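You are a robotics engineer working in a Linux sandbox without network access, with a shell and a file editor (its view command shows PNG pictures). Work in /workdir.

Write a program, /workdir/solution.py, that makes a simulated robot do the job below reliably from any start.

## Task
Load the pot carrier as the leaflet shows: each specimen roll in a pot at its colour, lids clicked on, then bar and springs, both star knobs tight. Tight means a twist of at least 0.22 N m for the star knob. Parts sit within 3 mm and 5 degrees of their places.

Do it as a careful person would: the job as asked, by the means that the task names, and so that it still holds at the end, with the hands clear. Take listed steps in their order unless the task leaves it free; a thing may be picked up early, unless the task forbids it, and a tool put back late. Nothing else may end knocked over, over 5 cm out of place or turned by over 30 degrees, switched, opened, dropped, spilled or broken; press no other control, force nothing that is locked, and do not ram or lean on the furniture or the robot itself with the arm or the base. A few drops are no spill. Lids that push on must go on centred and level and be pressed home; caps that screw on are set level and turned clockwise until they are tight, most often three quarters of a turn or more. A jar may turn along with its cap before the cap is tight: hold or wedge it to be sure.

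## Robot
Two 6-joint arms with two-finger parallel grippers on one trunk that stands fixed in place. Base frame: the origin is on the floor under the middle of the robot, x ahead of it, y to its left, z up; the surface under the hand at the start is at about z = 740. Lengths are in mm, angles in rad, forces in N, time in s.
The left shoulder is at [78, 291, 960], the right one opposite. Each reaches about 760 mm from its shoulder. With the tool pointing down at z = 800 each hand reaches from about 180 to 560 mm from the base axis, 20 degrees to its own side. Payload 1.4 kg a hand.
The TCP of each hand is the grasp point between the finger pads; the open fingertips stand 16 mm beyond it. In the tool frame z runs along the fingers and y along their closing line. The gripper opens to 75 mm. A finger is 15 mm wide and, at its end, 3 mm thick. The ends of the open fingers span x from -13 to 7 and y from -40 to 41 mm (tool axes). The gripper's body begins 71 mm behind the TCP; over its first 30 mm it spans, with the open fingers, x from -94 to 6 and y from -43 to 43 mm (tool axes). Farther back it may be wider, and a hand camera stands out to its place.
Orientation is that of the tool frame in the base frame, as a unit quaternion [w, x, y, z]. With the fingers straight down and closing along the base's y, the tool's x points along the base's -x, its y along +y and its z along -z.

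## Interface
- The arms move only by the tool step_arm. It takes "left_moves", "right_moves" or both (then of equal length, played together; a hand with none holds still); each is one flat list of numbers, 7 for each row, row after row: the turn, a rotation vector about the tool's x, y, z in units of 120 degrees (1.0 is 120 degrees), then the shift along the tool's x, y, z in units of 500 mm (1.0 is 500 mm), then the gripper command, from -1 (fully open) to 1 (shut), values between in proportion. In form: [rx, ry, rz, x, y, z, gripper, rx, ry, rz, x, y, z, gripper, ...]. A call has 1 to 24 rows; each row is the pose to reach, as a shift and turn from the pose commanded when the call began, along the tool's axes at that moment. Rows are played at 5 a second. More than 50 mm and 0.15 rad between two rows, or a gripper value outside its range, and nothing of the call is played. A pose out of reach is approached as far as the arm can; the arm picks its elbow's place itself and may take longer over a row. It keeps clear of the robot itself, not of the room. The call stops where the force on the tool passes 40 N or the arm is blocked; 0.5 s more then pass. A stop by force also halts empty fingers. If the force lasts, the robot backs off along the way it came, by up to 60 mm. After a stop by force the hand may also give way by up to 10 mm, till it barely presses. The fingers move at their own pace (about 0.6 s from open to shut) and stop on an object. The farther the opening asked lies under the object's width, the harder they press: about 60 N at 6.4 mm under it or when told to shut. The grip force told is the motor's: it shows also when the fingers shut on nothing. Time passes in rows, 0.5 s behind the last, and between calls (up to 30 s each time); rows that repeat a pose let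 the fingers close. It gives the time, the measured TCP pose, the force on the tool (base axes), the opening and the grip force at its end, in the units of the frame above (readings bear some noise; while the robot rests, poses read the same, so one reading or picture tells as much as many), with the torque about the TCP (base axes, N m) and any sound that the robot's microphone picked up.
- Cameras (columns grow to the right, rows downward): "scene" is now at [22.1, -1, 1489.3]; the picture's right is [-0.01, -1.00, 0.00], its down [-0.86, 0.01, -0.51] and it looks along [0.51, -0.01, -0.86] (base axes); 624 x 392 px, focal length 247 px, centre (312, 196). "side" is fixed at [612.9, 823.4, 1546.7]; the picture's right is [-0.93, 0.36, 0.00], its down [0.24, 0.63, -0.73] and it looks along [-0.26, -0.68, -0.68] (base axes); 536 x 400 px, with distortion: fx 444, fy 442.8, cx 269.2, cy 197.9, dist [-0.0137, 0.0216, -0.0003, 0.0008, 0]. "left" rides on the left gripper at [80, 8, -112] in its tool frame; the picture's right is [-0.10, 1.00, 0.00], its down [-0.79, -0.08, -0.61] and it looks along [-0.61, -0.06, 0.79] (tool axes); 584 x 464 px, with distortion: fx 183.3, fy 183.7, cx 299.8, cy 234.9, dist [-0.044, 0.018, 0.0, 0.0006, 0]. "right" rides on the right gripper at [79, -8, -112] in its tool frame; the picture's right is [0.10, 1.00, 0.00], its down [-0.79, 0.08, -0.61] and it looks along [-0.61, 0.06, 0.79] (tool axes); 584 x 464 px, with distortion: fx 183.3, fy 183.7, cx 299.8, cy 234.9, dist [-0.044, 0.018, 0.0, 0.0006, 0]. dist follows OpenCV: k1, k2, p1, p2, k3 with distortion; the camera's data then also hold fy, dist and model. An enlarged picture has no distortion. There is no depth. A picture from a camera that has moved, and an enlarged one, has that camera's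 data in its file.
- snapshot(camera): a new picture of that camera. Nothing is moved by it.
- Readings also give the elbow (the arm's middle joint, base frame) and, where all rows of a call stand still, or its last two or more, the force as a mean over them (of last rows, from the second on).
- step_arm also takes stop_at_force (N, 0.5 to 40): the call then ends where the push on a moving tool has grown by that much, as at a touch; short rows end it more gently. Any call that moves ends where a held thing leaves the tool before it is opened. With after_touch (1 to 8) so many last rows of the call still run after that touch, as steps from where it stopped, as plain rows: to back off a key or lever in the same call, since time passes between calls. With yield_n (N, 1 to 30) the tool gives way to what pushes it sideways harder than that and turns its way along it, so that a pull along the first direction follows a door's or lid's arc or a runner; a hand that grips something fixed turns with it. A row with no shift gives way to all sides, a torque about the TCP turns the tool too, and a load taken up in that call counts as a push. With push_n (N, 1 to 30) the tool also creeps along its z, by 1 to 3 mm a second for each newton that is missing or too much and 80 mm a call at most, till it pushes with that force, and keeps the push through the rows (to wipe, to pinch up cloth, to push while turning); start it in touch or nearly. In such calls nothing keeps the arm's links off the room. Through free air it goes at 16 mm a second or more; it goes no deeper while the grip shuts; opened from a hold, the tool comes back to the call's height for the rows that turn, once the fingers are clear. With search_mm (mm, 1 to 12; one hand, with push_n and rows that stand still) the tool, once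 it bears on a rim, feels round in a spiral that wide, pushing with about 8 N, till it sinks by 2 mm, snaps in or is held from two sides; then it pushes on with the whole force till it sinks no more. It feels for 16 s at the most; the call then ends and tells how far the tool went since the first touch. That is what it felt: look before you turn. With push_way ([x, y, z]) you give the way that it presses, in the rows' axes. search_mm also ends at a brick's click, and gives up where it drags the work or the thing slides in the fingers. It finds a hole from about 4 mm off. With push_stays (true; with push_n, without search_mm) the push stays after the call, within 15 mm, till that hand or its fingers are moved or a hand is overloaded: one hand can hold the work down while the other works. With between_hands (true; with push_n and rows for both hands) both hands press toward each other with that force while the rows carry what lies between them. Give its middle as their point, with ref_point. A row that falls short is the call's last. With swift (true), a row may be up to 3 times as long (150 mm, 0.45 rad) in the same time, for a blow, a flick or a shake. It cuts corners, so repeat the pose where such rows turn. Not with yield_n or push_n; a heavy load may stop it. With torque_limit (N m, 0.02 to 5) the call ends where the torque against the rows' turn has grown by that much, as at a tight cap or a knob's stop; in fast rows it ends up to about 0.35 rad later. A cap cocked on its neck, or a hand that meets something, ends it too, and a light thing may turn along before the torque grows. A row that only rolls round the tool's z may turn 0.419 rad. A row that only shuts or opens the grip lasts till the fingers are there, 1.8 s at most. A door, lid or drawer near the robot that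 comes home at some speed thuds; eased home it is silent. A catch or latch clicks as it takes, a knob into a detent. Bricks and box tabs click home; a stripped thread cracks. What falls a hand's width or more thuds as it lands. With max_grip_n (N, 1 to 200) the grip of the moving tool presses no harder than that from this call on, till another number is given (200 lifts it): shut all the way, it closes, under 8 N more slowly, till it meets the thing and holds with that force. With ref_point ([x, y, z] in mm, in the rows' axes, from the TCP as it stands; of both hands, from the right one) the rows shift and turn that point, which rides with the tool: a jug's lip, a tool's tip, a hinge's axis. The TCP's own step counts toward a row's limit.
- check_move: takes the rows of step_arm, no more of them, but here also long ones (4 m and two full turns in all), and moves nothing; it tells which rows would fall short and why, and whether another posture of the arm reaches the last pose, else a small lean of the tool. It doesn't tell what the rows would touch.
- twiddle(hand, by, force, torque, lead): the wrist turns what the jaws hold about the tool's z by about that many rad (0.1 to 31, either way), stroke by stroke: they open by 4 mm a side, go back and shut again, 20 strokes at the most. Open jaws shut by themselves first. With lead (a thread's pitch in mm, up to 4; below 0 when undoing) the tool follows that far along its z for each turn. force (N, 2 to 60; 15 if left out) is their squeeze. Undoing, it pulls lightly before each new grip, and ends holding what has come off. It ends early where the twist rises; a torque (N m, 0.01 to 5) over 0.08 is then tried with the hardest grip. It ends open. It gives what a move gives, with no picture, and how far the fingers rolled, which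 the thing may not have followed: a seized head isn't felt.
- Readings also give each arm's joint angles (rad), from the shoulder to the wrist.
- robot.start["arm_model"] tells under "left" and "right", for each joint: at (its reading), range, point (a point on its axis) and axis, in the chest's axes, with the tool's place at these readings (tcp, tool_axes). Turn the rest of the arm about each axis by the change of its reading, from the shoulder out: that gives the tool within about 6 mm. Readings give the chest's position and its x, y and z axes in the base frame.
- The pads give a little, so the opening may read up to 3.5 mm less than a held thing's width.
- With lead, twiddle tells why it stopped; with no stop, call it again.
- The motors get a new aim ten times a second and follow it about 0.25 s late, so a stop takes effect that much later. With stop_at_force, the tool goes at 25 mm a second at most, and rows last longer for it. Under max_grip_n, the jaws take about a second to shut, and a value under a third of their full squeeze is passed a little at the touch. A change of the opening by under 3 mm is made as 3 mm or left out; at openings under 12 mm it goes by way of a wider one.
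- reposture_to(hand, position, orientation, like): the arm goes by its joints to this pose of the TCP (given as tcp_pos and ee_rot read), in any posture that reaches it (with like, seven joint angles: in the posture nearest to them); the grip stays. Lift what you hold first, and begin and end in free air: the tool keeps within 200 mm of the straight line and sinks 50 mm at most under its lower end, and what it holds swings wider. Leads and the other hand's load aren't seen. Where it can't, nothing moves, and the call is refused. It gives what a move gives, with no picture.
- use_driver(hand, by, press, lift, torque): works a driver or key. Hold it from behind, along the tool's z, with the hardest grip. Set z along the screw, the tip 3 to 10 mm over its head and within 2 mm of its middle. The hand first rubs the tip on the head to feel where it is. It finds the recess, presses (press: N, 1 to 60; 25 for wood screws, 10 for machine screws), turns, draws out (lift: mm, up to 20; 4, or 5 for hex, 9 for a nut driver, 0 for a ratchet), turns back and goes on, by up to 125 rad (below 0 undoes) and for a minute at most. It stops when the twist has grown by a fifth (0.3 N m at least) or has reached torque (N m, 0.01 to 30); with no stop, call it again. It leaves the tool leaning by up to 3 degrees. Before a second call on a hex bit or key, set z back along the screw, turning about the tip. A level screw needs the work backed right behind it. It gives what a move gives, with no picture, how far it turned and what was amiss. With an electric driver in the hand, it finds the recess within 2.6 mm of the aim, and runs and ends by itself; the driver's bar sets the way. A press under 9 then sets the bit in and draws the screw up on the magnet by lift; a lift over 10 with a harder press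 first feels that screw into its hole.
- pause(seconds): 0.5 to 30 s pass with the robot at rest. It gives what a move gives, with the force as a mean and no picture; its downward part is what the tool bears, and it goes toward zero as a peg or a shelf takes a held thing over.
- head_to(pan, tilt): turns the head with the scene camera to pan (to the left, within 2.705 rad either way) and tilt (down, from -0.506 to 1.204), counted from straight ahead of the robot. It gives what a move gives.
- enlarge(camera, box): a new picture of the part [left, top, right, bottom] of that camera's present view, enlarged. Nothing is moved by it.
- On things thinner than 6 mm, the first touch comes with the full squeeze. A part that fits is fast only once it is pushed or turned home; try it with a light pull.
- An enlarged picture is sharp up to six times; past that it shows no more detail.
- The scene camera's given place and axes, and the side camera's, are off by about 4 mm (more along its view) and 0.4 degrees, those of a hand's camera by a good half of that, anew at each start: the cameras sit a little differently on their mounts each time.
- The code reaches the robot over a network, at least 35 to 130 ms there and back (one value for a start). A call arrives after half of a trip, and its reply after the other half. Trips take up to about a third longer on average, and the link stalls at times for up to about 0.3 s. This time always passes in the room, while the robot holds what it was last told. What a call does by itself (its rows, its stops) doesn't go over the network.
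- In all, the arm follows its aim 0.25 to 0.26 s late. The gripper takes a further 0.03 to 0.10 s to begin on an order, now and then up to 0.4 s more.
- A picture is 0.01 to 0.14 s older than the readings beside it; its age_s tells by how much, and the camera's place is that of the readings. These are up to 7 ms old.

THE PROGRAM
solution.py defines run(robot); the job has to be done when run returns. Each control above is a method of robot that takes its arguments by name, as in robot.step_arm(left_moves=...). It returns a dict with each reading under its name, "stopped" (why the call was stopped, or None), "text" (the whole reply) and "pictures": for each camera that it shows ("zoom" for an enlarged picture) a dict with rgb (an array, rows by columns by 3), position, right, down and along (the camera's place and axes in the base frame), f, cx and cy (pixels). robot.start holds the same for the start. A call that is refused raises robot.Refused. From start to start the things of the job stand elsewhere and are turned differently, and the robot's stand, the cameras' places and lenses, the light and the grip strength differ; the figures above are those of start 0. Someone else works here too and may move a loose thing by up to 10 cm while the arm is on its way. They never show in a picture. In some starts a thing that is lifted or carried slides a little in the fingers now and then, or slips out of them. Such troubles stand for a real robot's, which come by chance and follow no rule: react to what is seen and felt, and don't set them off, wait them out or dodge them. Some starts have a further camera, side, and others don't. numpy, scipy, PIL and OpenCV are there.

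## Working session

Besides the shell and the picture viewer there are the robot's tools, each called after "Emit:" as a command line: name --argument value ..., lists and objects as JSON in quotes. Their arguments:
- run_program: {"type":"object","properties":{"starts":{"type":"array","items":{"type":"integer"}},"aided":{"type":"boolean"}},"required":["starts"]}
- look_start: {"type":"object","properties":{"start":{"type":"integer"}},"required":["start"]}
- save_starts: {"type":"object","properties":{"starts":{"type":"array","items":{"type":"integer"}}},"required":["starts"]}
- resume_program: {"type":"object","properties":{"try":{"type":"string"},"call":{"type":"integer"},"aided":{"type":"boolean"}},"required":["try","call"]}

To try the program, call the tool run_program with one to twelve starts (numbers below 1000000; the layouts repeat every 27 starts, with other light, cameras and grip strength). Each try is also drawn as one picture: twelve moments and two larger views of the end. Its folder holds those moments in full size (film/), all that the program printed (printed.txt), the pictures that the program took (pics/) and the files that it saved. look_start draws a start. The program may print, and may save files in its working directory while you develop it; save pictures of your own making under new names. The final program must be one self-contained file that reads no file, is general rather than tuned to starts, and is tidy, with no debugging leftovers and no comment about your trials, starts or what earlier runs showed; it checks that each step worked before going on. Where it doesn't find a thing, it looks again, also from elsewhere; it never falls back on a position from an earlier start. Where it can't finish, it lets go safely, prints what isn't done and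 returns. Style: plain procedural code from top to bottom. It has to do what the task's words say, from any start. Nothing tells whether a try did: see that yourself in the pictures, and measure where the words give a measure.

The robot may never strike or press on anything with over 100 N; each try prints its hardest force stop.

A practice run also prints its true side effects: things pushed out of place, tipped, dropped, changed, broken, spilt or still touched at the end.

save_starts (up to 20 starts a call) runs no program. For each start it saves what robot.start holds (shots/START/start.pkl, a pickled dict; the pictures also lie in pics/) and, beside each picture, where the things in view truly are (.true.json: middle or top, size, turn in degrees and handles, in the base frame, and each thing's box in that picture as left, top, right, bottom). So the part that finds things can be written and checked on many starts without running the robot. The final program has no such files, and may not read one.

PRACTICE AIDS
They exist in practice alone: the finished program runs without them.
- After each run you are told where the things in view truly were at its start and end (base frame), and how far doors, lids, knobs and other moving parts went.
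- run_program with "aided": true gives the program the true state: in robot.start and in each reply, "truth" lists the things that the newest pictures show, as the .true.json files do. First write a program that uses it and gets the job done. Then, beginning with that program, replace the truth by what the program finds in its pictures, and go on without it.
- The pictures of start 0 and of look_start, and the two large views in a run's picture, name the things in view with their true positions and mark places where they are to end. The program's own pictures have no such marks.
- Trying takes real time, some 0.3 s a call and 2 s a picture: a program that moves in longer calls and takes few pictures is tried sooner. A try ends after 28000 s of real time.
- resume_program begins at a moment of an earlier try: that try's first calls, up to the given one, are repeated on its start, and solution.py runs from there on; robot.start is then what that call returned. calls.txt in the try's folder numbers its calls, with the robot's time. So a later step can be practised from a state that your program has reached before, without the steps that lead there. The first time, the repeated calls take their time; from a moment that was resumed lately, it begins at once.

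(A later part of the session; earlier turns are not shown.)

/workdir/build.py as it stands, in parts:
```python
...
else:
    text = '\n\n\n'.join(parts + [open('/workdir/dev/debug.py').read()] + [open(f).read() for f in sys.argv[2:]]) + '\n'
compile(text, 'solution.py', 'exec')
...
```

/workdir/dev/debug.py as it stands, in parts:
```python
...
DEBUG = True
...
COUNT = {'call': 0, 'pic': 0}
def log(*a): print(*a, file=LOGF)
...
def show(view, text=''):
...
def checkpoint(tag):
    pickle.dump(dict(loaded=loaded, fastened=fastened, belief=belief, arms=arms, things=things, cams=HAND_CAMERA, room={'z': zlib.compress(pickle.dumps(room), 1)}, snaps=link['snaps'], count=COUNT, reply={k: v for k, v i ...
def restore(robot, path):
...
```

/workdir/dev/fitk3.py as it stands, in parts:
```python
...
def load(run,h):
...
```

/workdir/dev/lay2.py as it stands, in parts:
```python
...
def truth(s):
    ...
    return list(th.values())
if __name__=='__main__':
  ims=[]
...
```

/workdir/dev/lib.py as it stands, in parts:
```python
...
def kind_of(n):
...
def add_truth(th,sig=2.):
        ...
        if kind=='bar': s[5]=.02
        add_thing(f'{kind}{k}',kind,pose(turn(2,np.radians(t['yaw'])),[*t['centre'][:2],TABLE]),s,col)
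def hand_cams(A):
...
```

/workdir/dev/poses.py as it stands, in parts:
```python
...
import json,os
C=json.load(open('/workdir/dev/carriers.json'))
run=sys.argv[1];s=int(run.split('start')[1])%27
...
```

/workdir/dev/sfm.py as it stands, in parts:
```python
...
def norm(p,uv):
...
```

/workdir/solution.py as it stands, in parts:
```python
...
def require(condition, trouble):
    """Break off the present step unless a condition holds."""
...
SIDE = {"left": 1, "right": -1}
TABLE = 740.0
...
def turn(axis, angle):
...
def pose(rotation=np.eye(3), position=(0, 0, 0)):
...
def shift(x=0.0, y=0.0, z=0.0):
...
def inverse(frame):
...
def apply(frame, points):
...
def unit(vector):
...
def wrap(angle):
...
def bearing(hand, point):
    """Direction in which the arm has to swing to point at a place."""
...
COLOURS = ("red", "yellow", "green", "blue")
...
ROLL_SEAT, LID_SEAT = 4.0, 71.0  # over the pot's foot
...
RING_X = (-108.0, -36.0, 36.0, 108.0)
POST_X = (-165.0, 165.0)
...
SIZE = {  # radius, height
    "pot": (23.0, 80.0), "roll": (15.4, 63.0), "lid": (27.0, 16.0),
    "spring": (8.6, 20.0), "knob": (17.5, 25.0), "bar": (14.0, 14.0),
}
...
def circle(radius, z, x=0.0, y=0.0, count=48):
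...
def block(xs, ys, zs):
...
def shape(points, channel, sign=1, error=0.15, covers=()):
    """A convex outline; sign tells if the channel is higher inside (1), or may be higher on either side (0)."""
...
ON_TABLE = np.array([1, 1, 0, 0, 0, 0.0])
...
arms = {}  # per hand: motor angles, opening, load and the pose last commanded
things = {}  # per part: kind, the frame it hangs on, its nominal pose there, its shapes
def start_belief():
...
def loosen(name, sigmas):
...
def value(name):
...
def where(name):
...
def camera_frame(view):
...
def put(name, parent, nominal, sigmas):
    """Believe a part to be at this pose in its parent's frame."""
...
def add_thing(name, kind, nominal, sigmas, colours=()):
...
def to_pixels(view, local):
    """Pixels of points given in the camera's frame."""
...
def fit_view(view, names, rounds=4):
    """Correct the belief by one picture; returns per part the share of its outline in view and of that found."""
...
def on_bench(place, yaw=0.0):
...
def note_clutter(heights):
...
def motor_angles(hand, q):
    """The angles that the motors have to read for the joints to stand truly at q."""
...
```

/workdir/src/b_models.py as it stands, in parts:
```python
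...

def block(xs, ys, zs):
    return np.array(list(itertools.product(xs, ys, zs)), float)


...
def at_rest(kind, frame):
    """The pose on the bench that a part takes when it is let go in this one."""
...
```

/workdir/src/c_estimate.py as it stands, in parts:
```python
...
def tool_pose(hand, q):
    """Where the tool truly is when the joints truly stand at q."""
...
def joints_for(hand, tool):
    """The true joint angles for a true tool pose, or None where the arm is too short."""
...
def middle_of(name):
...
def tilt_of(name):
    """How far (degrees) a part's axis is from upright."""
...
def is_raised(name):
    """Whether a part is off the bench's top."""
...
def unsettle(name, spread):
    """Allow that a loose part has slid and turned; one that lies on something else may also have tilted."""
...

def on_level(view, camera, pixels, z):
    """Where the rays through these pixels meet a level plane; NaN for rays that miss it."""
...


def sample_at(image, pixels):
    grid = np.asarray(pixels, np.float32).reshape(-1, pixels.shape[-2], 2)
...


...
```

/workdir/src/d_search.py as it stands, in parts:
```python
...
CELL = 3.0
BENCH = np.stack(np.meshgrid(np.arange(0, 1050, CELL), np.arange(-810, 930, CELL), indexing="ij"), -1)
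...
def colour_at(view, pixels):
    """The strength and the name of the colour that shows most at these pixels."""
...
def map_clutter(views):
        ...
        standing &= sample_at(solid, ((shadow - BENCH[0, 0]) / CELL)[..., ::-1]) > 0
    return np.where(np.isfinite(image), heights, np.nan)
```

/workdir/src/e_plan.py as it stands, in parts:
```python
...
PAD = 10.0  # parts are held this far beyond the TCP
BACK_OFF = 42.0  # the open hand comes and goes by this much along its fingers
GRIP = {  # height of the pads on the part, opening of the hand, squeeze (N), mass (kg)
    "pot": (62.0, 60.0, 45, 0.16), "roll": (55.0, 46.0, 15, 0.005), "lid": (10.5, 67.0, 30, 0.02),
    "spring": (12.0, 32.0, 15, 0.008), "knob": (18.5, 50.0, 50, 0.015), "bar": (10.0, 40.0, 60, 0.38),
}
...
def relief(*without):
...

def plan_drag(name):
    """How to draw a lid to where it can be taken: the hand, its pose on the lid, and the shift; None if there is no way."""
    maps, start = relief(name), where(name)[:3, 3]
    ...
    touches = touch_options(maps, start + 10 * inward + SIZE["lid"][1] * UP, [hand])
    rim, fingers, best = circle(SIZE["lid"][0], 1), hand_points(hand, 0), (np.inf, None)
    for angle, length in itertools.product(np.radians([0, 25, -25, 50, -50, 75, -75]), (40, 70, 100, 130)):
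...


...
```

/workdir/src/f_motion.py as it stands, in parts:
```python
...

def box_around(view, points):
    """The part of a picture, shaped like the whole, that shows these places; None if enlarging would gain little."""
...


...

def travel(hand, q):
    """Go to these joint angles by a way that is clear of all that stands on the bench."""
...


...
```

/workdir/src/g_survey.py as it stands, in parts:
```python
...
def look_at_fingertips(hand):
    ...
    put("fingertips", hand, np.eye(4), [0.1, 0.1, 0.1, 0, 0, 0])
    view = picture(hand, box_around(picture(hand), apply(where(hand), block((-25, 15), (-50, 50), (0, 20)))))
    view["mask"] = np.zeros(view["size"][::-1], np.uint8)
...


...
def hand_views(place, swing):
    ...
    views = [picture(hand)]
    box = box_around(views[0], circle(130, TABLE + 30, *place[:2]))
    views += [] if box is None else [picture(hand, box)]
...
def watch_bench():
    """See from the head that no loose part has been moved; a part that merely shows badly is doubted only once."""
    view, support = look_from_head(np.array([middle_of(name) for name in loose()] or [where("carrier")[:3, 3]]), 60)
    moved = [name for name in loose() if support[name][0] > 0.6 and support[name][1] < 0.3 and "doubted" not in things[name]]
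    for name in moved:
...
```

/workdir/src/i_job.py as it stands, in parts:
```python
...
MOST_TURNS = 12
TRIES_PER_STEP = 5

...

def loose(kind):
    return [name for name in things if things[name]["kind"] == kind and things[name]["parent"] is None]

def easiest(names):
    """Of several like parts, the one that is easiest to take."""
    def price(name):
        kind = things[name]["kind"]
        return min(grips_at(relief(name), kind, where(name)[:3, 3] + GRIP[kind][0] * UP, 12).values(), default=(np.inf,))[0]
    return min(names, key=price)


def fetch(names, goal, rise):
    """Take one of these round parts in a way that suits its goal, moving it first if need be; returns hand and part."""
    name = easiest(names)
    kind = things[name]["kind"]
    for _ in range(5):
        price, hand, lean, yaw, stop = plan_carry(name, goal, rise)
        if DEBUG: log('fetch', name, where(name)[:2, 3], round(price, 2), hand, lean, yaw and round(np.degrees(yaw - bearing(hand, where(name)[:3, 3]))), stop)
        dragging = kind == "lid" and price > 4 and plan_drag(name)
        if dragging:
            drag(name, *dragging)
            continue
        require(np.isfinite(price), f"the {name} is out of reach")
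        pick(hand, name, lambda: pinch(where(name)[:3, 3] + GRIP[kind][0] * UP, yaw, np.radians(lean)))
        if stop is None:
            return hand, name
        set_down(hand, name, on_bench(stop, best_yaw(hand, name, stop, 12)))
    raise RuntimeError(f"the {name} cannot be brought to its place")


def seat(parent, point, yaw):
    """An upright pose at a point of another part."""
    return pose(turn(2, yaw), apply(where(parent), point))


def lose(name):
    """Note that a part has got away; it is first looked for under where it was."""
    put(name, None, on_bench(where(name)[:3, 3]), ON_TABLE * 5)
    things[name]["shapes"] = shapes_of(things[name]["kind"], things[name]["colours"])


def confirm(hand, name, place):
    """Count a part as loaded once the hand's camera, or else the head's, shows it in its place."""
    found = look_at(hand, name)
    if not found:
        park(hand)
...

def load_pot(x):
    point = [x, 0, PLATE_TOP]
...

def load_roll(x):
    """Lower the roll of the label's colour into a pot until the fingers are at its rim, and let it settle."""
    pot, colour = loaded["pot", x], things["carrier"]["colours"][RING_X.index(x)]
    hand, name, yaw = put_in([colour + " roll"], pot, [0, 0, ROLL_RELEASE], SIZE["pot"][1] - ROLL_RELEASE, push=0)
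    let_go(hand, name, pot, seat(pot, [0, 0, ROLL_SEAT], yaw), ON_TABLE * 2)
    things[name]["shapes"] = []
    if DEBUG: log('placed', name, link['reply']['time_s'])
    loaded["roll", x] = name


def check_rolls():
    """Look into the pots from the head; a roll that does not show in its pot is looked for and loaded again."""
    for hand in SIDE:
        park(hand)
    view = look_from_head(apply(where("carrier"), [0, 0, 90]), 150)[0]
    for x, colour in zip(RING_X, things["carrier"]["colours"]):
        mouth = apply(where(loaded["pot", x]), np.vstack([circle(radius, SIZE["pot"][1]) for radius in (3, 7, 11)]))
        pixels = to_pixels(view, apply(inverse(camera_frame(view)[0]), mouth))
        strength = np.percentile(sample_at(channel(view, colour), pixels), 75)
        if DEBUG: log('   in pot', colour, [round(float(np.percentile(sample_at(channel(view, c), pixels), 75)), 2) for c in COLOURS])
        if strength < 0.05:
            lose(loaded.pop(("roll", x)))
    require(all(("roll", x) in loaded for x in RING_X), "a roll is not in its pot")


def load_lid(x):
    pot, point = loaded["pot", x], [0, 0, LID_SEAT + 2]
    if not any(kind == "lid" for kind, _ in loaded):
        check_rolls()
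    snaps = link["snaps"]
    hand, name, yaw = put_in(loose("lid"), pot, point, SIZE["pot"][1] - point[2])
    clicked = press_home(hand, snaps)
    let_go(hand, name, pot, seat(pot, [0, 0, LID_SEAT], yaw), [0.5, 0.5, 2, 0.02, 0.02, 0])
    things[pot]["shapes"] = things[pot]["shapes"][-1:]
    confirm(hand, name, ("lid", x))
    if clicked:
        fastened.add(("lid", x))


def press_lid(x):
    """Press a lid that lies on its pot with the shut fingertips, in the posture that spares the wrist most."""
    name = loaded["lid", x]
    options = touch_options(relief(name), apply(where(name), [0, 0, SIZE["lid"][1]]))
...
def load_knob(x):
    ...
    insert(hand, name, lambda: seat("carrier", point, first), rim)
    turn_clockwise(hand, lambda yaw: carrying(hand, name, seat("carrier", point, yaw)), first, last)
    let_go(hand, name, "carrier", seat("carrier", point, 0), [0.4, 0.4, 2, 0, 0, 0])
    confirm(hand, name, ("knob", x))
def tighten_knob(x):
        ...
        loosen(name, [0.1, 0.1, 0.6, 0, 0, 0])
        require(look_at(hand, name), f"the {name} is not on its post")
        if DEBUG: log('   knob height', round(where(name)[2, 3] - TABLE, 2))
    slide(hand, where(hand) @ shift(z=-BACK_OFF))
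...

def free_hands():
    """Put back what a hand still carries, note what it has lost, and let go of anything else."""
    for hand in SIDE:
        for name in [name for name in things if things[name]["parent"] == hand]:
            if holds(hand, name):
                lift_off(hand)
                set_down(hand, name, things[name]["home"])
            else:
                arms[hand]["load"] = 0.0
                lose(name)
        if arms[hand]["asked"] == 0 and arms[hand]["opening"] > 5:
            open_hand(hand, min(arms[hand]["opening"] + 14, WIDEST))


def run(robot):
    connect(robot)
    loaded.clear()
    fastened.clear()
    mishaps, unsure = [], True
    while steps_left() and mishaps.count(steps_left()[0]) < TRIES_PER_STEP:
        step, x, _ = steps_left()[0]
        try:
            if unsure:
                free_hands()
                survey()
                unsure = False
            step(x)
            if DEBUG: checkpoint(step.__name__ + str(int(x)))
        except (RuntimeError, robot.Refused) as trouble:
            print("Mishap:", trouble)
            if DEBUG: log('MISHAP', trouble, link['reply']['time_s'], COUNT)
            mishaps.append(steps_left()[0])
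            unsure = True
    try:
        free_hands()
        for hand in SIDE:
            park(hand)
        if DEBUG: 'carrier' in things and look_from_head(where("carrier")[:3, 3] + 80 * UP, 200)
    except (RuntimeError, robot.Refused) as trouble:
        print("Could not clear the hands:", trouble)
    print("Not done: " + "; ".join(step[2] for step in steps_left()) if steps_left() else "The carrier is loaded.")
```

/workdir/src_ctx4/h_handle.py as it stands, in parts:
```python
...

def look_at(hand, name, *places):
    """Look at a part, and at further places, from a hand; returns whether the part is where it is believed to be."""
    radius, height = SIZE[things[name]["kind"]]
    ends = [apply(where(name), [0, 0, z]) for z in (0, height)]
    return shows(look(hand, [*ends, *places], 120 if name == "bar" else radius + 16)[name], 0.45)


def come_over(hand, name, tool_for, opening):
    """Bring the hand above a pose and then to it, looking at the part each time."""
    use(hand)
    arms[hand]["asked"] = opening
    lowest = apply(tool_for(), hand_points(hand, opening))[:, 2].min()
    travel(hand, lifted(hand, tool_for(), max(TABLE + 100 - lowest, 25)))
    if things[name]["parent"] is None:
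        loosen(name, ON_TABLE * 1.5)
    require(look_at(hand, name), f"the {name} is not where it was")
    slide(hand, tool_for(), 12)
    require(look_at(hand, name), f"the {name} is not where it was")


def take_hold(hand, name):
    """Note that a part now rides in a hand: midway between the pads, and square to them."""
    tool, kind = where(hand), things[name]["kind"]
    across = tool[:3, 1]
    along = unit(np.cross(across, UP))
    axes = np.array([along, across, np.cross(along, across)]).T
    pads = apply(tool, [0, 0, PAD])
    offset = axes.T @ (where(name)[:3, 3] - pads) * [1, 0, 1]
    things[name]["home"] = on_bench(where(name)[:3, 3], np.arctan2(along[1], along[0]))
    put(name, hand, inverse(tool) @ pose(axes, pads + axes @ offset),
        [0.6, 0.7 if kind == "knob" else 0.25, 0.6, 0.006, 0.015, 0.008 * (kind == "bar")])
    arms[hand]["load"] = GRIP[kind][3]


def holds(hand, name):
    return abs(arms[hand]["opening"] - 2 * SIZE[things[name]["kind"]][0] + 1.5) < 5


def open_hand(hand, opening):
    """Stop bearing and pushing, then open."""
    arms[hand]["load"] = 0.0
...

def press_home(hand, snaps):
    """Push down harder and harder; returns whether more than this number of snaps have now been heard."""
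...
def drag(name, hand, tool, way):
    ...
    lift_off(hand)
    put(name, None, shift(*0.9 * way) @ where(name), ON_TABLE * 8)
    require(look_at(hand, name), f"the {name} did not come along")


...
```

```bash
cd /workdir && python3 - <<'E'
p='src/d_search.py';s=open(p).read()
s=s.replace('''    return np.where(np.isfinite(image), heights, np.nan)''','''    return np.where(np.isfinite(image) & (np.linalg.norm(BENCH - eye[:2], axis=-1) < 1.5 * (eye[2] - TABLE)), heights, np.nan)''')
open(p,'w').write(s)
p='src/f_motion.py';s=open(p).read()
a=s.index('def box_around');b=s.index('def travel')
s=s[:a]+'''def box_around(view, places, radius):
    """The part of a picture, shaped like the whole, that shows these places; None if enlarging would gain little."""
    points = np.vstack([circle(radius, 0, count=12) + place for place in places])
    pixels = to_pixels(view, apply(inverse(camera_frame(view)[0]), points))
    low, high = np.clip(pixels.min(0), 0, view["size"]), np.clip(pixels.max(0), 0, view["size"])
    size = view["size"] * max(np.max((high - low) / view["size"]), 1 / 6)
    corner = np.clip((low + high - size) / 2, 0, view["size"] - size)
    return [*corner, *(corner + size)] if size[0] < 0.75 * view["size"][0] else None


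def look(hand, places, radius):
    """Fit the known parts to a hand's picture, then to an enlarged one of these places; returns how well each shows."""
    view = picture(hand)
    support = fit_view(view, list(things))
    if DEBUG: show(view)
    box = box_around(view, places, radius)
    if box is not None:
        view = picture(hand, box)
        closer = fit_view(view, list(things))
        if DEBUG: show(view)
        support = {name: closer[name] if closer[name][0] > 0.8 * support[name][0] else support[name] for name in support}
    if DEBUG: log('   look', view['number'], {n: tuple(np.round(s, 2).tolist()) for n, s in support.items() if s[0] > .3 and (s[1] < .6 or min(np.linalg.norm(where(n)[:3, 3] - p) for p in places) < 70)})
    return support


def turn_head(pan):
    if np.abs(np.array(link["reply"]["head pan, tilt"]) - [pan, HEAD_TILT]).max() > 0.03:
        take_in(link["robot"].head_to(pan=float(pan), tilt=HEAD_TILT))


def look_from_head(places, radius):
    """Fit the known parts to an enlarged picture of these places from the head; returns it, and how well each part shows."""
    turn_head(np.arctan2(*where("carrier")[1::-1, 3]))
    view = picture("scene", box_around(picture("scene"), places, radius))
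    support = fit_view(view, list(things))
    if DEBUG: show(view); log('   head', view['number'], {n: tuple(np.round(s, 2).tolist()) for n, s in support.items() if s[0] > .15 and (s[1] < .6 or things[n]['parent'] in SIDE)})
    return view, support


'''+s[b:]
open(p,'w').write(s)
p='src/g_survey.py';s=open(p).read()
s=s.replace('''apply(where(hand), block((-25, 15), (-50, 50), (0, 20)))))''','''apply(where(hand), block((-15, 5), (-42, 42), (0, 20))), 10))''')
s=s.replace('''box_around(views[0], circle(130, TABLE + 30, *place[:2]))''','''box_around(views[0], [[*place[:2], TABLE + 30]], 130)''')
s=s.replace('''    view, support = look_from_head(np.array([middle_of(name) for name in loose()] or [where("carrier")[:3, 3]]), 60)
''','''    support = look_from_head([where(name)[:3, 3] for name in ["carrier", *loose()]], 70)[1]
''')
open(p,'w').write(s)

p='src/h_handle.py';s=open(p).read()
a=s.index('def look_at(');b=s.index('def press_home')
s=s[:a]+'''def look_at(hand, name, *places):
    """Look at a part, and at further places, from a hand; returns whether the part is where it is believed to be."""
    radius, height = SIZE[things[name]["kind"]]
    ends = [apply(where(name), [0, 0, z]) for z in (0, height)]
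    return shows(look(hand, [*ends, *places], 120 if name == "bar" else radius + 16)[name])


def expect(hand, name):
    """Look at a part, and break off if it has got away."""
    found = look_at(hand, name)
    if not found and name in loose():
        lose(name)
    require(found, f"the {name} is not where it was")


def come_over(hand, name, tool_for, opening):
    """Bring the hand above a pose and then to it, looking at the part each time."""
    use(hand)
    arms[hand]["asked"] = opening
    lowest = apply(tool_for(), hand_points(hand, opening))[:, 2].min()
    travel(hand, lifted(hand, tool_for(), max(TABLE + 100 - lowest, 25)))
    if name in loose():
        unsettle(name, 2)
    expect(hand, name)
    watch_bench()
    slide(hand, tool_for(), 12)
    expect(hand, name)


def take_hold(hand, name):
    """Note that a part now rides in a hand: midway between the pads, and square to them."""
    tool, kind = where(hand), things[name]["kind"]
    across = tool[:3, 1]
    along = unit(np.cross(across, where(name)[:3, 2]))
    axes = np.array([along, across, np.cross(along, across)]).T
    pads = apply(tool, [0, 0, PAD])
    frame = pose(axes, pads + axes @ (axes.T @ (where(name)[:3, 3] - pads) * [1, 0, 1]))
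    if not is_raised(name):
        things[name]["home"] = at_rest(kind, frame)
    put(name, hand, inverse(tool) @ frame, [0.6, 0.7 if kind == "knob" else 0.25, 0.6, 0.006, 0.015, 0.008 * (kind == "bar")])
    arms[hand]["load"] = GRIP[kind][3]


def holds(hand, name):
    return abs(arms[hand]["opening"] - 2 * SIZE[things[name]["kind"]][0] + 1.5) < 5


def open_hand(hand, opening):
    """Stop bearing and pushing, then open."""
    arms[hand]["load"] = 0.0
    drive(hand, [arms[hand]["goal"]], free=False)
    set_grip(hand, opening)


def let_go(hand, name, parent, frame, sigmas):
    """Open the hand and draw it back, and note where the part is left."""
    open_hand(hand, GRIP[things[name]["kind"]][1])
    put(name, parent, inverse(where(parent)) @ frame, sigmas)
    slide(hand, where(hand) @ shift(z=-BACK_OFF))


def pick(hand, name, tool_for):
    """Take a part off the bench."""
    kind = things[name]["kind"]
    come_over(hand, name, lambda: tool_for() @ shift(z=-BACK_OFF), GRIP[kind][1])
    settle(hand, tool_for() @ shift(z=-(16 if kind == "bar" else BACK_OFF)), 0.7 if kind == "bar" else 2.0)
    slide(hand, tool_for(), free=False)
    require(miss(hand, tool_for()) < 7, f"the fingers did not get round the {name}")
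    look_at(hand, name)
    if kind != "bar":
        settle(hand, tool_for(), 1.0)
    set_grip(hand, 0, max_grip_n=GRIP[kind][2])
    require(holds(hand, name), f"the fingers missed the {name}")
    take_hold(hand, name)
    slide(hand, shift(z=14) @ where(hand), 4)
    require(holds(hand, name), f"the {name} slipped out of the hand")
    if DEBUG: sabotage(hand, name)


def carrying(hand, name, frame):
    """The tool pose that puts the held part at a pose."""
    return frame @ inverse(where(name)) @ where(hand)


def yaw_prices(hand, name, place, rise):
    """Yaws at which a held round part could be stood at a place, and their prices."""
    offsets = np.radians(np.arange(-108, 109, 6))
    yaws = bearing(hand, place) + offsets
    tools = [carrying(hand, name, pose(turn(2, yaw), place)) for yaw in yaws]
    prices = grip_prices(hand, relief(), tools, GRIP[things[name]["kind"]][1], rise) + 0.25 * offsets**2
    if DEBUG: log('   yaw', round(np.degrees(offsets[prices.argmin()])), round(prices.min(), 2))
    require(np.isfinite(prices.min()), f"the {name} cannot be set down as it is held")
    return yaws, prices


def look_at_held(hand, name, place):
    """See how a part lies in the fingers, and the place where it is to go."""
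    for spread in (0.5, 4, 8):
        if not holds(hand, name):
            return
        loosen(name, spread * SLIDING)
        found = look_at(hand, name, place)
        if DEBUG: log('   in hand', spread, found, value(name)[:3], np.degrees(value(name)[3:]))
        if found:
            break
    if name == "bar":
        for x in POST_X:
            look_from_head([apply(where("carrier"), [0.6 * x, -20, 110])], 110)


def line_up(hand, name, frame_for, height):
    """Hold a part at this height over its place, judged by looking at both."""
    for _ in range(3):
        settle(hand, carrying(hand, name, shift(z=height) @ frame_for()))
        look_at_held(hand, name, apply(frame_for(), [0, 0, height]))
        if miss(hand, carrying(hand, name, shift(z=height) @ frame_for())) < 1.5:
            break


def bring_over(hand, name, frame_for, height):
    """Carry a held part to this height over its place."""
    carry(hand, lifted(hand, carrying(hand, name, shift(z=height) @ frame_for()), 12))
    loosen(name, SLIDING)
    look_at_held(hand, name, apply(frame_for(), [0, 0, height]))
    require(holds(hand, name), f"the {name} slipped out of the hand")


def insert(hand, name, frame_for, rim, push=1.5):
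    """Bring a held part over its place and lower it past a rim of this height; where it catches, try a little aside."""
    over = lambda: where(name)[2, 3] - frame_for()[2, 3]
    bring_over(hand, name, frame_for, rim + 4)
    for number, aside in enumerate(ASIDE):
        if number % 4 == 0 or number == 1:
            line_up(hand, name, frame_for, rim + 4)
        tool = shift(*aside) @ carrying(hand, name, frame_for())
        settle(hand, shift(z=rim + 4) @ tool, 0.6)
        if not holds(hand, name):
            return  # it has slipped out right over its place; a look will tell whether it went in
        slide(hand, shift(z=rim - 7) @ tool, 3, free=False)
        if DEBUG: log('   peck', number, rim, (where(name) - frame_for())[:3, 3])
        if over() < rim - 2.5:
            slide(hand, tool, 4, free=False)
            drive(hand, [arms[hand]["goal"]], free=False, push=push)
            if DEBUG: log('   down', (where(name) - frame_for())[:3, 3])
            if over() < min(4.0, rim / 2) or not holds(hand, name):
                return
        slide(hand, shift(z=rim + 4) @ tool, 4, free=False)
    raise RuntimeError(f"the {name} does not go in")


def set_down(hand, name, frame):
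    """Put a held part down on the bench in a pose."""
    bring_over(hand, name, lambda: frame, 6)
    settle(hand, carrying(hand, name, shift(z=6) @ frame), 1.5)
    slide(hand, carrying(hand, name, shift(z=-1) @ frame), 3, free=False)
    drive(hand, [arms[hand]["goal"]], free=False, push=1)
    let_go(hand, name, None, at_rest(things[name]["kind"], where(name)), np.zeros(6))
    unsettle(name, 2)
    expect(hand, name)


'''+s[b:]
s=s.replace('''    put(name, None, shift(*0.9 * way) @ where(name), ON_TABLE * 8)
    require(look_at(hand, name), f"the {name} did not come along")
''','''    put(name, None, shift(*0.9 * way) @ where(name), ON_TABLE * 8)
    expect(hand, name)
''')
open(p,'w').write(s)

p='src/i_job.py';s=open(p).read()
a=s.index('def loose(');b=s.index('def load_pot')
s=s[:a]+'''def easiest(names):
    """Of several like parts, the one that is easiest to take; one that has fallen over comes last."""
    return min(names, key=lambda name: cheapest(grips_at(relief(name), things[name]["kind"], where(name), 12))
               + len(failed_grips.get(name, [])) + 50 * (tilt_of(name) > 18))


def fetch(names, goal, rise):
    """Take one of these round parts in a way that suits its goal, moving it first if need be; returns hand and part."""
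    name = easiest(names)
    kind = things[name]["kind"]
    for _ in range(6):
        price, hand, grip, stop = plan_carry(name, goal, rise)
        if DEBUG: log('fetch', name, middle_of(name), round(tilt_of(name)), round(price, 2), hand, grip and np.degrees([wrap(grip[0] - bearing(hand, where(name)[:3, 3])), grip[1]]).round(), stop is not None and (stop[:3, 3], stop[:3, 2]))
        dragging = kind == "lid" and price > 5 and tilt_of(name) < 18 and not is_raised(name) and plan_drag(name, price)
        if dragging:
            drag(name, *dragging)
            continue
        require(np.isfinite(price), f"the {name} is out of reach")
        failed_grips.setdefault(name, []).append((hand, grip[1]))
        pick(hand, name, lambda: grip_pose(kind, where(name), *grip))
        failed_grips[name].pop()
        if stop is None:
            return hand, name
        set_down(hand, name, stop)
    raise RuntimeError(f"the {name} cannot be brought to its place")


def seat(parent, point, yaw):
    """An upright pose at a point of another part."""
    return pose(turn(2, yaw), apply(where(parent), point))


def confirm(hand, name, place):
    """Count a part as loaded once a camera shows it in its place; one that sits askew there is loose again."""
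    found = look_at(hand, name)
    if not found:
        park(hand)
        found = shows(look_from_head([middle_of(name)], 190 if name == "bar" else 80)[1][name])
    if DEBUG: log('placed', name, found, value(name)[:3], np.degrees(value(name)[3:]), link['reply']['time_s'])
    if not found:
        put(name, None, shift(z=6) @ where(name), [4, 4, 8, 0.1, 0.1, 0.03])
    require(found, f"the {name} is not in its place")
    loaded[place] = name


def put_in(names, parent, point, rim, push=1.5):
    """Fetch a round part and lower it past a rim to a point of another; returns the hand, the part and its yaw."""
    hand, name = fetch(names, apply(where(parent), point), rim + 4)
    yaws, prices = yaw_prices(hand, name, apply(where(parent), point), rim + 4)
    insert(hand, name, lambda: seat(parent, point, yaws[prices.argmin()]), rim, push)
    return hand, name, yaws[prices.argmin()]


'''+s[b:]
a=s.index('def check_rolls');b=s.index('def press_lid')
s=s[:a]+'''def check_rolls():
    """Look into the pots from the head; a roll that does not show in its pot is looked for and loaded again."""
    for hand in SIDE:
        park(hand)
    view = look_from_head([apply(where("carrier"), [0, 0, 90])], 150)[0]
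    for x, colour in zip(RING_X, things["carrier"]["colours"]):
        mouth = apply(where(loaded["pot", x]), np.vstack([circle(radius, SIZE["pot"][1]) for radius in (3, 7, 11)]))
        strength, seen = colour_at(view, to_pixels(view, apply(inverse(camera_frame(view)[0]), mouth)))
        if DEBUG: log('   in pot', colour, seen, round(float(strength), 2))
        if seen != colour or strength < 0.03:
            lose(loaded.pop(("roll", x)))
    require(all(("roll", x) in loaded for x in RING_X), "a roll is not in its pot")


def load_lid(x):
    pot, point = loaded["pot", x], [0, 0, LID_SEAT + 2]
    if not any(kind == "lid" for kind, _ in loaded):
        check_rolls()
    snaps = link["snaps"]
    hand, name, yaw = put_in(loose("lid"), pot, point, SIZE["pot"][1] - point[2])
    clicked = holds(hand, name) and press_home(hand, snaps)
    let_go(hand, name, pot, seat(pot, [0, 0, LID_SEAT], yaw), [0.5, 0.5, 2, 0.02, 0.02, 0])
    things[pot]["shapes"] = things[pot]["shapes"][-1:]
    if clicked:
        loaded["lid", x] = name
        fastened.add(("lid", x))
    else:
        confirm(hand, name, ("lid", x))
    if DEBUG: clicked and log('placed', name, 'clicked', link['reply']['time_s'])


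'''+s[b:]
s=s.replace('''    turn_clockwise(hand, lambda yaw: carrying(hand, name, seat("carrier", point, yaw)), first, last)
''','''    if holds(hand, name):
        turn_clockwise(hand, lambda yaw: carrying(hand, name, seat("carrier", point, yaw)), first, last)
''')
s=s.replace('''        require(look_at(hand, name), f"the {name} is not on its post")
''','''        look_at(hand, name)
''')
a=s.index('def free_hands')
s=s[:a]+'''def free_hands():
    """Put back what a hand still carries, note what it has lost, and let go of anything else."""
    for hand in SIDE:
        for name in [name for name in PARTS if name in things and things[name]["parent"] == hand]:
            if holds(hand, name):
                lift_off(hand)
                set_down(hand, name, things[name]["home"])
            else:
                arms[hand]["load"] = 0.0
                lose(name)
        if arms[hand]["asked"] == 0 and arms[hand]["opening"] > 5:
            open_hand(hand, min(arms[hand]["opening"] + 14, WIDEST))
            slide(hand, where(hand) @ shift(z=-BACK_OFF))


def report():
    """Look at the carrier a last time, and say what is not done."""
    undone = [step[2] for step in steps_left()]
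    if not undone:
        support = look_from_head([apply(where("carrier"), [0, 0, 80])], 200)[1]
        undone = [f"the {name} does not show in its place" for name in loaded.values() if not shows(support[name])]
    if DEBUG: undone = undone[:2]
    print("Not done: " + "; ".join(undone) if undone else "The carrier is loaded.")


def run(robot):
    for memory in (room, failed_grips, last_seen, loaded, fastened):
        memory.clear()
    connect(robot)
    if DEBUG: resume(robot)
    mishaps, unsure = [], True
    while steps_left() and mishaps.count(steps_left()[0]) < TRIES_PER_STEP:
        step, x, _ = steps_left()[0]
        try:
            if unsure:
                free_hands()
                survey()
                unsure = False
            step(x)
            if DEBUG: checkpoint(step.__name__ + str(int(x)))
            if DEBUG: STOP_AFTER == step.__name__ + str(int(x)) and mishaps.extend([steps_left()[0]] * 99)
        except (RuntimeError, robot.Refused) as trouble:
            print("Mishap:", trouble)
            if DEBUG: log('MISHAP', trouble, link['reply']['time_s'], COUNT)
            mishaps.append(steps_left()[0])
            unsure = True
    try:
        free_hands()
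        for hand in SIDE:
            park(hand)
    except (RuntimeError, robot.Refused) as trouble:
        print("Could not clear the hands:", trouble)
    report()
'''
s=s.replace("TRIES_PER_STEP = 5","TRIES_PER_STEP = 8")
open(p,'w').write(s)

p='src/e_plan.py';s=open(p).read()
s=s.replace('''def plan_drag(name):
    """How to draw a lid to where it can be taken: the hand, its pose on the lid, and the shift; None if there is no way."""''','''def plan_drag(name, limit):
    """How to draw a lid to where it can be taken: the hand, its pose on the lid, and the shift; None if no way is under a price."""''')
s=s.replace("hand_points(hand, 0), (np.inf, None)","hand_points(hand, 0), (limit - 2, None)")
open(p,'w').write(s)
p='dev/debug.py';s=open(p).read()
s+='''
STOP_AFTER = None
def sabotage(hand, name): pass
def resume(robot): pass
def show_clutter(heights):
    im = cv2.applyColorMap(np.nan_to_num(heights).astype(np.uint8), cv2.COLORMAP_JET); im[heights == 0] = 255; im[np.isnan(heights)] = 150
    for n in things:
        for so in things[n]['solids']: cv2.polylines(im, [cv2.convexHull(((apply(where(n), corners_of(so))[:, :2] - BENCH[0, 0]) / CELL)[:, ::-1].astype(np.int32))], True, (0, 0, 0))
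    cv2.imwrite('c%03d.png' % COUNT['pic'], im[::-1, ::-1])
'''
s=s.replace("snaps=link['snaps'], count","snaps=link['snaps'], failed=failed_grips, count")
open(p,'w').write(s)
E
./build.py debug && python3 -m pyflakes solution.py 2>&1 | head; cat dev/carriers.json | tr -d '\n ' | cut -c1-900
```

```text
2247 lines
python3.13: No module named pyflakes
{"0":[548.978355504014,0.21991322460721774,-1.5666144979139613],"1":[549.1634540347067,49.789976077611485,-1.5707964054891999],"2":[449.62013788775715,50.03210953267538,-1.569995092890371],"3":[549.392105763366,-100.69380821616129,-1.567854345172274],"4":[499.30526895899123,-50.17526599923996,-1.5695149195128058],"5":[598.9574053348568,-50.0275656329117,-1.56714736072932],"6":[498.80594165391585,-0.2702390818867242,-1.5680931124862738],"7":[424.0636957866498,423.6806809291368,-0.7836398073134825],"8":[499.3881476316019,-99.75270090070565,-1.567196089852723],"9":[499.625479134096,-50.246426893094366,-1.5659178234339084],"10":[548.8983671460735,-100.3159818062916,-1.5666623839239329],"12":[498.9791750486491,50.13798196784933,-1.5690287554532738],"13":[549.3267548281984,-49.791717877688605,-1.567417091786863],"14":[449.2883061743091,-49.43388377463444,-1.566921996337015],"15":[449.019593184
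```

```bash
cd /workdir && python3 - <<'E'
p='src/i_job.py';s=open(p).read()
a=s.index('def load_roll');b=s.index('def load_lid')
s=s[:a]+'''def load_roll(x):
    """Lower the roll of the label's colour into a pot until the fingers are at its rim, let it settle, and look into the pot."""
    pot, colour = loaded["pot", x], things["carrier"]["colours"][RING_X.index(x)]
    hand, name, yaw = put_in([colour + " roll"], pot, [0, 0, ROLL_RELEASE], SIZE["pot"][1] - ROLL_RELEASE, push=0)
    let_go(hand, name, pot, seat(pot, [0, 0, ROLL_SEAT], yaw), ON_TABLE * 2)
    things[name]["shapes"] = []
    park(hand)
    view = look_from_head([apply(where(pot), [0, 0, 70])], 110)[0]
    mouth = apply(where(pot), np.vstack([circle(radius, SIZE["pot"][1]) for radius in (3, 7, 11)]))
    strength, seen = colour_at(view, to_pixels(view, apply(inverse(camera_frame(view)[0]), mouth)))
    if DEBUG: log('placed', name, seen, round(float(strength), 2), link['reply']['time_s'])
    if seen != colour or strength < 0.03:
        lose(name)
    require(name in things, f"the {name} is not in its pot")
    loaded["roll", x] = name


'''+s[b:]
s=s.replace('''    if not any(kind == "lid" for kind, _ in loaded):
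        check_rolls()
''','')
open(p,'w').write(s)
E
cat > dev/lint.py <<'E'
import ast,builtins,sys,dis,types
src=open(sys.argv[1] if len(sys.argv)>1 else '/workdir/solution.py').read()
code=compile(src,'s','exec');defined=set();used=set()
def walk(c,top):
    for i in dis.get_instructions(c):
        if i.opname in('STORE_NAME','STORE_GLOBAL'): defined.add(i.argval)
        if i.opname in('LOAD_NAME','LOAD_GLOBAL'): used.add(i.argval)
    for k in c.co_consts:
        if isinstance(k,types.CodeType): walk(k,False)
walk(code,True)
print('undefined',used-defined-set(dir(builtins)));print('unused',defined-used)
names=[n.name for n in ast.parse(src).body if isinstance(n,ast.FunctionDef)]
print('twice',{n for n in names if names.count(n)>1})
for f in ast.parse(src).body:
    if isinstance(f,ast.FunctionDef):
        loc={n.id for n in ast.walk(f) if isinstance(n,ast.Name) and isinstance(n.ctx,ast.Store)}|{a.arg for a in f.args.args}
        called={n.func.id for n in ast.walk(f) if isinstance(n,ast.Call) and isinstance(n.func,ast.Name)}
        if loc&set(names)&called: print('shadow',f.name,loc&set(names)&called)
E
./build.py debug && python3 dev/lint.py
cat > dev/plantest.py <<'E'
from lib import *
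from lay2 import truth
import json,lib
C=json.load(open('/workdir/dev/carriers.json'))
C.setdefault('11',C['5'])
def setup(s):
    for h in SIDE: arms[h]={'load':0.,'q':np.array([2.1*SIDE[h],0,.1,-.1,0,0]),'opening':75.}
    start_belief()
    x,y,a=C[str(s)];F=on_bench([x,y],a)
    add_thing('carrier','carrier',F,COLOURS)
    for k,t in enumerate(truth(s)):
        kind=kind_of(t['name']);add_thing('bar' if kind=='bar' else f'{kind}{k}',kind,on_bench(t['centre'],np.radians(t['yaw'])),(t['name'].split()[0],) if kind=='roll' else ())
    L=apply(inverse(F),np.dstack([BENCH,np.zeros(BENCH.shape[:2])]))
    note_clutter((((np.abs(L[...,0])<190)&(L[...,1]>150)&(L[...,1]<260))*250.))
    return F
def fake_pick(h,n,grip):
    kind=things[n]['kind'];T=grip_pose(kind,where(n),*grip);arms[h]['q']=motor_angles(h,joints_for(h,T));arms[h]['opening']=2*SIZE[kind][0]
    take_hold(h,n);arms[h]['q']=motor_angles(h,joints_for(h,shift(z=14)@T))
def fake_carry(h,n,frame,height):
    q=lifted(h,carrying(h,n,shift(z=height)@frame),12);w=q is not None and plan_low_way(h,tool_pose(h,q))
    rel=inverse(where(h))@where(n);arms[h]['load']=0;put(n,None,frame,np.zeros(6))
    if not w: return 'NOWAY'
    z=np.array([(t@rel)[2,3]-TABLE for t in w]);return f'{np.median(z):.0f}/{len(w)}'
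if __name__=='__main__':
  for s in eval(sys.argv[1]):
    F=setup(s);t=time.time();out=[]
    for kind,z,rise in(('pot',12,22),('roll',50,46),('lid',85,11),('spring',113,35),('knob',139,9)):
        if kind=='spring' and 'bar' in things: put('bar',None,F@shift(z=99),np.zeros(6))
        xs=RING_X[::-1] if kind=='pot' else RING_X if kind in('roll','lid') else POST_X
        left=loose(kind)
        for x in xs:
            if not left: break
            if kind=='roll':
                n=[n for n in left if things[n]['colours'][0]==COLOURS[RING_X.index(x)]]
                if not n: continue
                n=n[0]
            else: n=easiest(left)
            left.remove(n);goal=apply(F,[x,0,z]);txt=kind[0]+':'
            for leg in range(3):
                p,h,grip,stop=plan_carry(n,goal,rise)
                txt+=f"{p:.1f}{h and h[0].upper()}{grip and round(np.degrees(grip[1]))}"
                if h is None: break
                fake_pick(h,n,grip)
                if stop is None:
                    y,pr=yaw_prices(h,n,goal,rise);txt+='('+fake_carry(h,n,pose(turn(2,y[pr.argmin()]),goal),rise)+')';break
                txt+='('+fake_carry(h,n,stop,6)+')>'
            out.append(txt)
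            put(n,None,pose(position=goal if kind!='roll' else apply(F,[x,0,14])),np.zeros(6))
    print(s,round(time.time()-t),' '.join(out),flush=True)
E
cd dev; (python3 plantest.py "[0,3,7,18]" > /tmp/a.txt 2>&1 & python3 plantest.py "[5,22,23,15]" > /tmp/b.txt 2>&1; wait); cat /tmp/a.txt /tmp/b.txt
```

```text
2238 lines
undefined set()
unused {'copy', 'on_level', 'run', 'restore'}
twice set()
Traceback (most recent call last):
  File "/workdir/dev/plantest.py", line 45, in <module>
    y,pr=yaw_prices(h,n,goal,rise);txt+='('+fake_carry(h,n,pose(turn(2,y[pr.argmin()]),goal),rise)+')';break
                                            ~~~~~~~~~~^^^^^^^^^^^^^^^^^^^^^^^^^^^^^^^^^^^^^^^^^^^^
  File "/workdir/dev/plantest.py", line 20, in fake_carry
    q=lifted(h,carrying(h,n,shift(z=height)@frame),12);w=q is not None and plan_low_way(h,tool_pose(h,q))
                                                                           ~~~~~~~~~~~~^^^^^^^^^^^^^^^^^^
  File "/workdir/src/e_plan.py", line 241, in plan_low_way
    places = np.vstack([ends, block(*[np.arange(low - 150, high + 150, 10) for low, high in np.sort(ends, 0).T])])
                              ~~~~~^^^^^^^^^^^^^^^^^^^^^^^^^^^^^^^^^^^^^^^^^^^^^^^^^^^^^^^^^^^^^^^^^^^^^^^^^^^^^
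TypeError: block() missing 1 required positional argument: 'zs'
Traceback (most recent call last):
  File "/workdir/dev/plantest.py", line 45, in <module>
    y,pr=yaw_prices(h,n,goal,rise);txt+='('+fake_carry(h,n,pose(turn(2,y[pr.argmin()]),goal),rise)+')';break
                                            ~~~~~~~~~~^^^^^^^^^^^^^^^^^^^^^^^^^^^^^^^^^^^^^^^^^^^^
  File "/workdir/dev/plantest.py", line 20, in fake_carry
    q=lifted(h,carrying(h,n,shift(z=height)@frame),12);w=q is not None and plan_low_way(h,tool_pose(h,q))
                                                                           ~~~~~~~~~~~~^^^^^^^^^^^^^^^^^^
  File "/workdir/src/e_plan.py", line 241, in plan_low_way
    places = np.vstack([ends, block(*[np.arange(low - 150, high + 150, 10) for low, high in np.sort(ends, 0).T])])
                              ~~~~~^^^^^^^^^^^^^^^^^^^^^^^^^^^^^^^^^^^^^^^^^^^^^^^^^^^^^^^^^^^^^^^^^^^^^^^^^^^^^
TypeError: block() missing 1 required positional argument: 'zs'
```

```bash
cd /workdir && python3 - <<'E'
p='src/b_models.py';s=open(p).read()
s=s.replace('''def block(xs, ys, zs):
    return np.array(list(itertools.product(xs, ys, zs)), float)''','''def block(*axes):
    return np.array(list(itertools.product(*axes)), float)''')
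open(p,'w').write(s)
p='src/c_estimate.py';s=open(p).read()
a=s.index('def on_level');b=s.index('def sample_at')
open('dev/on_level.txt','w').write(s[a:b])
open(p,'w').write(s[:a]+s[b:])
E
cd dev; (python3 plantest.py "[0,3,7,18]" > /tmp/a.txt 2>&1 & python3 plantest.py "[5,22,23,15]" > /tmp/b.txt 2>&1; wait); cat /tmp/a.txt /tmp/b.txt
```

```text
0 16 p:2.0L40(28/70) p:0.6L35(28/38) p:0.5L25(28/43) p:2.1L35(40/24) r:0.9L25(37/36) r:0.9L30(14/61) r:0.9R30(28/35) r:3.3L45(14/62) l:2.5R40(28/55) l:1.7R40(26/69) l:1.2R30(28/41) l:20.3R45(NOWAY) s:2.1L30(14/56) s:1.9R20(32/42) k:2.1L40(14/61)
3 20 p:3.5L5(14/12)>1.5R40(28/65) p:3.2L45(28/66) p:1.2L35(44/25) p:4.9L55(14/34)>1.4R35(44/44) r:1.1R35(73/25) r:0.9R25(14/48) r:0.7R20(17/44) r:1.6R35(14/49) l:0.7R30(30/63) l:0.9R35(30/60) l:1.3R30(45/33) l:infNoneNone s:3.1R40(14/65) s:1.8R15(22/47) k:1.5R40(14/67)
7 17 p:0.3L15(26/80) p:0.2L0(28/66) p:0.4L0(48/41) p:0.8L30(23/49) r:0.5L0(28/35) r:0.5L0(28/58) r:0.6L5(29/38) r:0.6L10(26/69) l:0.5L10(28/71) l:3.8L45(33/66) l:1.6L25(34/49) l:infNoneNone s:2.1L25(14/78) s:2.4L30(120/23) k:0.0L5(17/82)
18 19 p:3.0L10(39/39)>1.0R35(28/37) p:2.9R45(28/36) p:2.8L45(28/40) p:infNoneNone r:2.2L40(41/30) r:3.0R40(26/46) r:1.1R35(28/45) r:3.0L0(14/23)>1.0R30(26/50) l:1.6R40(28/75) l:1.0R35(28/44) l:1.4R35(26/55) l:infNoneNone s:5.5R50(14/80) s:2.1R30(64/34) k:3.9R50(14/67)
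5 24 p:1.0R35(14/46) p:3.7L45(20/67) p:1.4L40(26/61) p:8.3L60(45/32) r:1.4L35(14/43) r:2.6L40(14/58) r:3.2L10(14/15)>1.1R35(14/43) r:3.2L0(17/10)>1.2R35(14/52) l:3.0R45(26/65) l:1.6R35(19/62) l:infNoneNone l:infNoneNone s:4.3R0(14/40)>2.3L35(50/40) s:2.1R30(103/23) k:2.6R0(14/33)>0.6L35(55/39)
22 20 p:0.6L35(14/68) p:0.3L25(14/67) p:0.7L25(28/34) p:4.0L55(14/23)>0.2L5(14/52) r:0.6L10(42/31) r:0.8L20(15/54) r:0.7R20(28/46) r:1.9L35(14/60) l:0.5R20(28/68) l:0.3R10(29/64) l:0.7R15(28/51) l:11.4R35(102/20) s:2.4R35(14/57) s:0.7R5(53/38) k:1.0L35(14/62)
23 17 p:0.2L15(14/82) p:0.1L5(14/46) p:0.2L15(14/59) p:1.5L35(44/18) r:0.8L0(43/30) r:0.5L0(14/43) r:0.9L5(14/48) r:0.7L15(14/73) l:0.9L15(28/51) l:5.0L50(26/90) l:6.4L50(32/56) l:infNoneNone s:1.9L20(14/72) s:2.5L35(47/41) k:0.4L30(14/76)
15 19 p:0.4L20(28/73) p:0.2L10(28/49) p:0.2L15(20/56) p:0.8L15(44/13) r:0.5L5(28/33) r:0.5L10(28/45) r:0.6L15(26/46) r:0.8L25(14/74) l:0.9R35(28/73) l:0.6R25(28/60) l:1.4R35(28/66) l:1.1R10(42/44) s:2.7R0(14/41)>0.7L5(14/62) s:0.8R10(24/46) k:0.4L30(14/68)
```

```bash
cd /workdir
echo "STOP_AFTER='load_pot108'" > /tmp/x.py && ./build.py debug /tmp/x.py
```

```text
2233 lines
```

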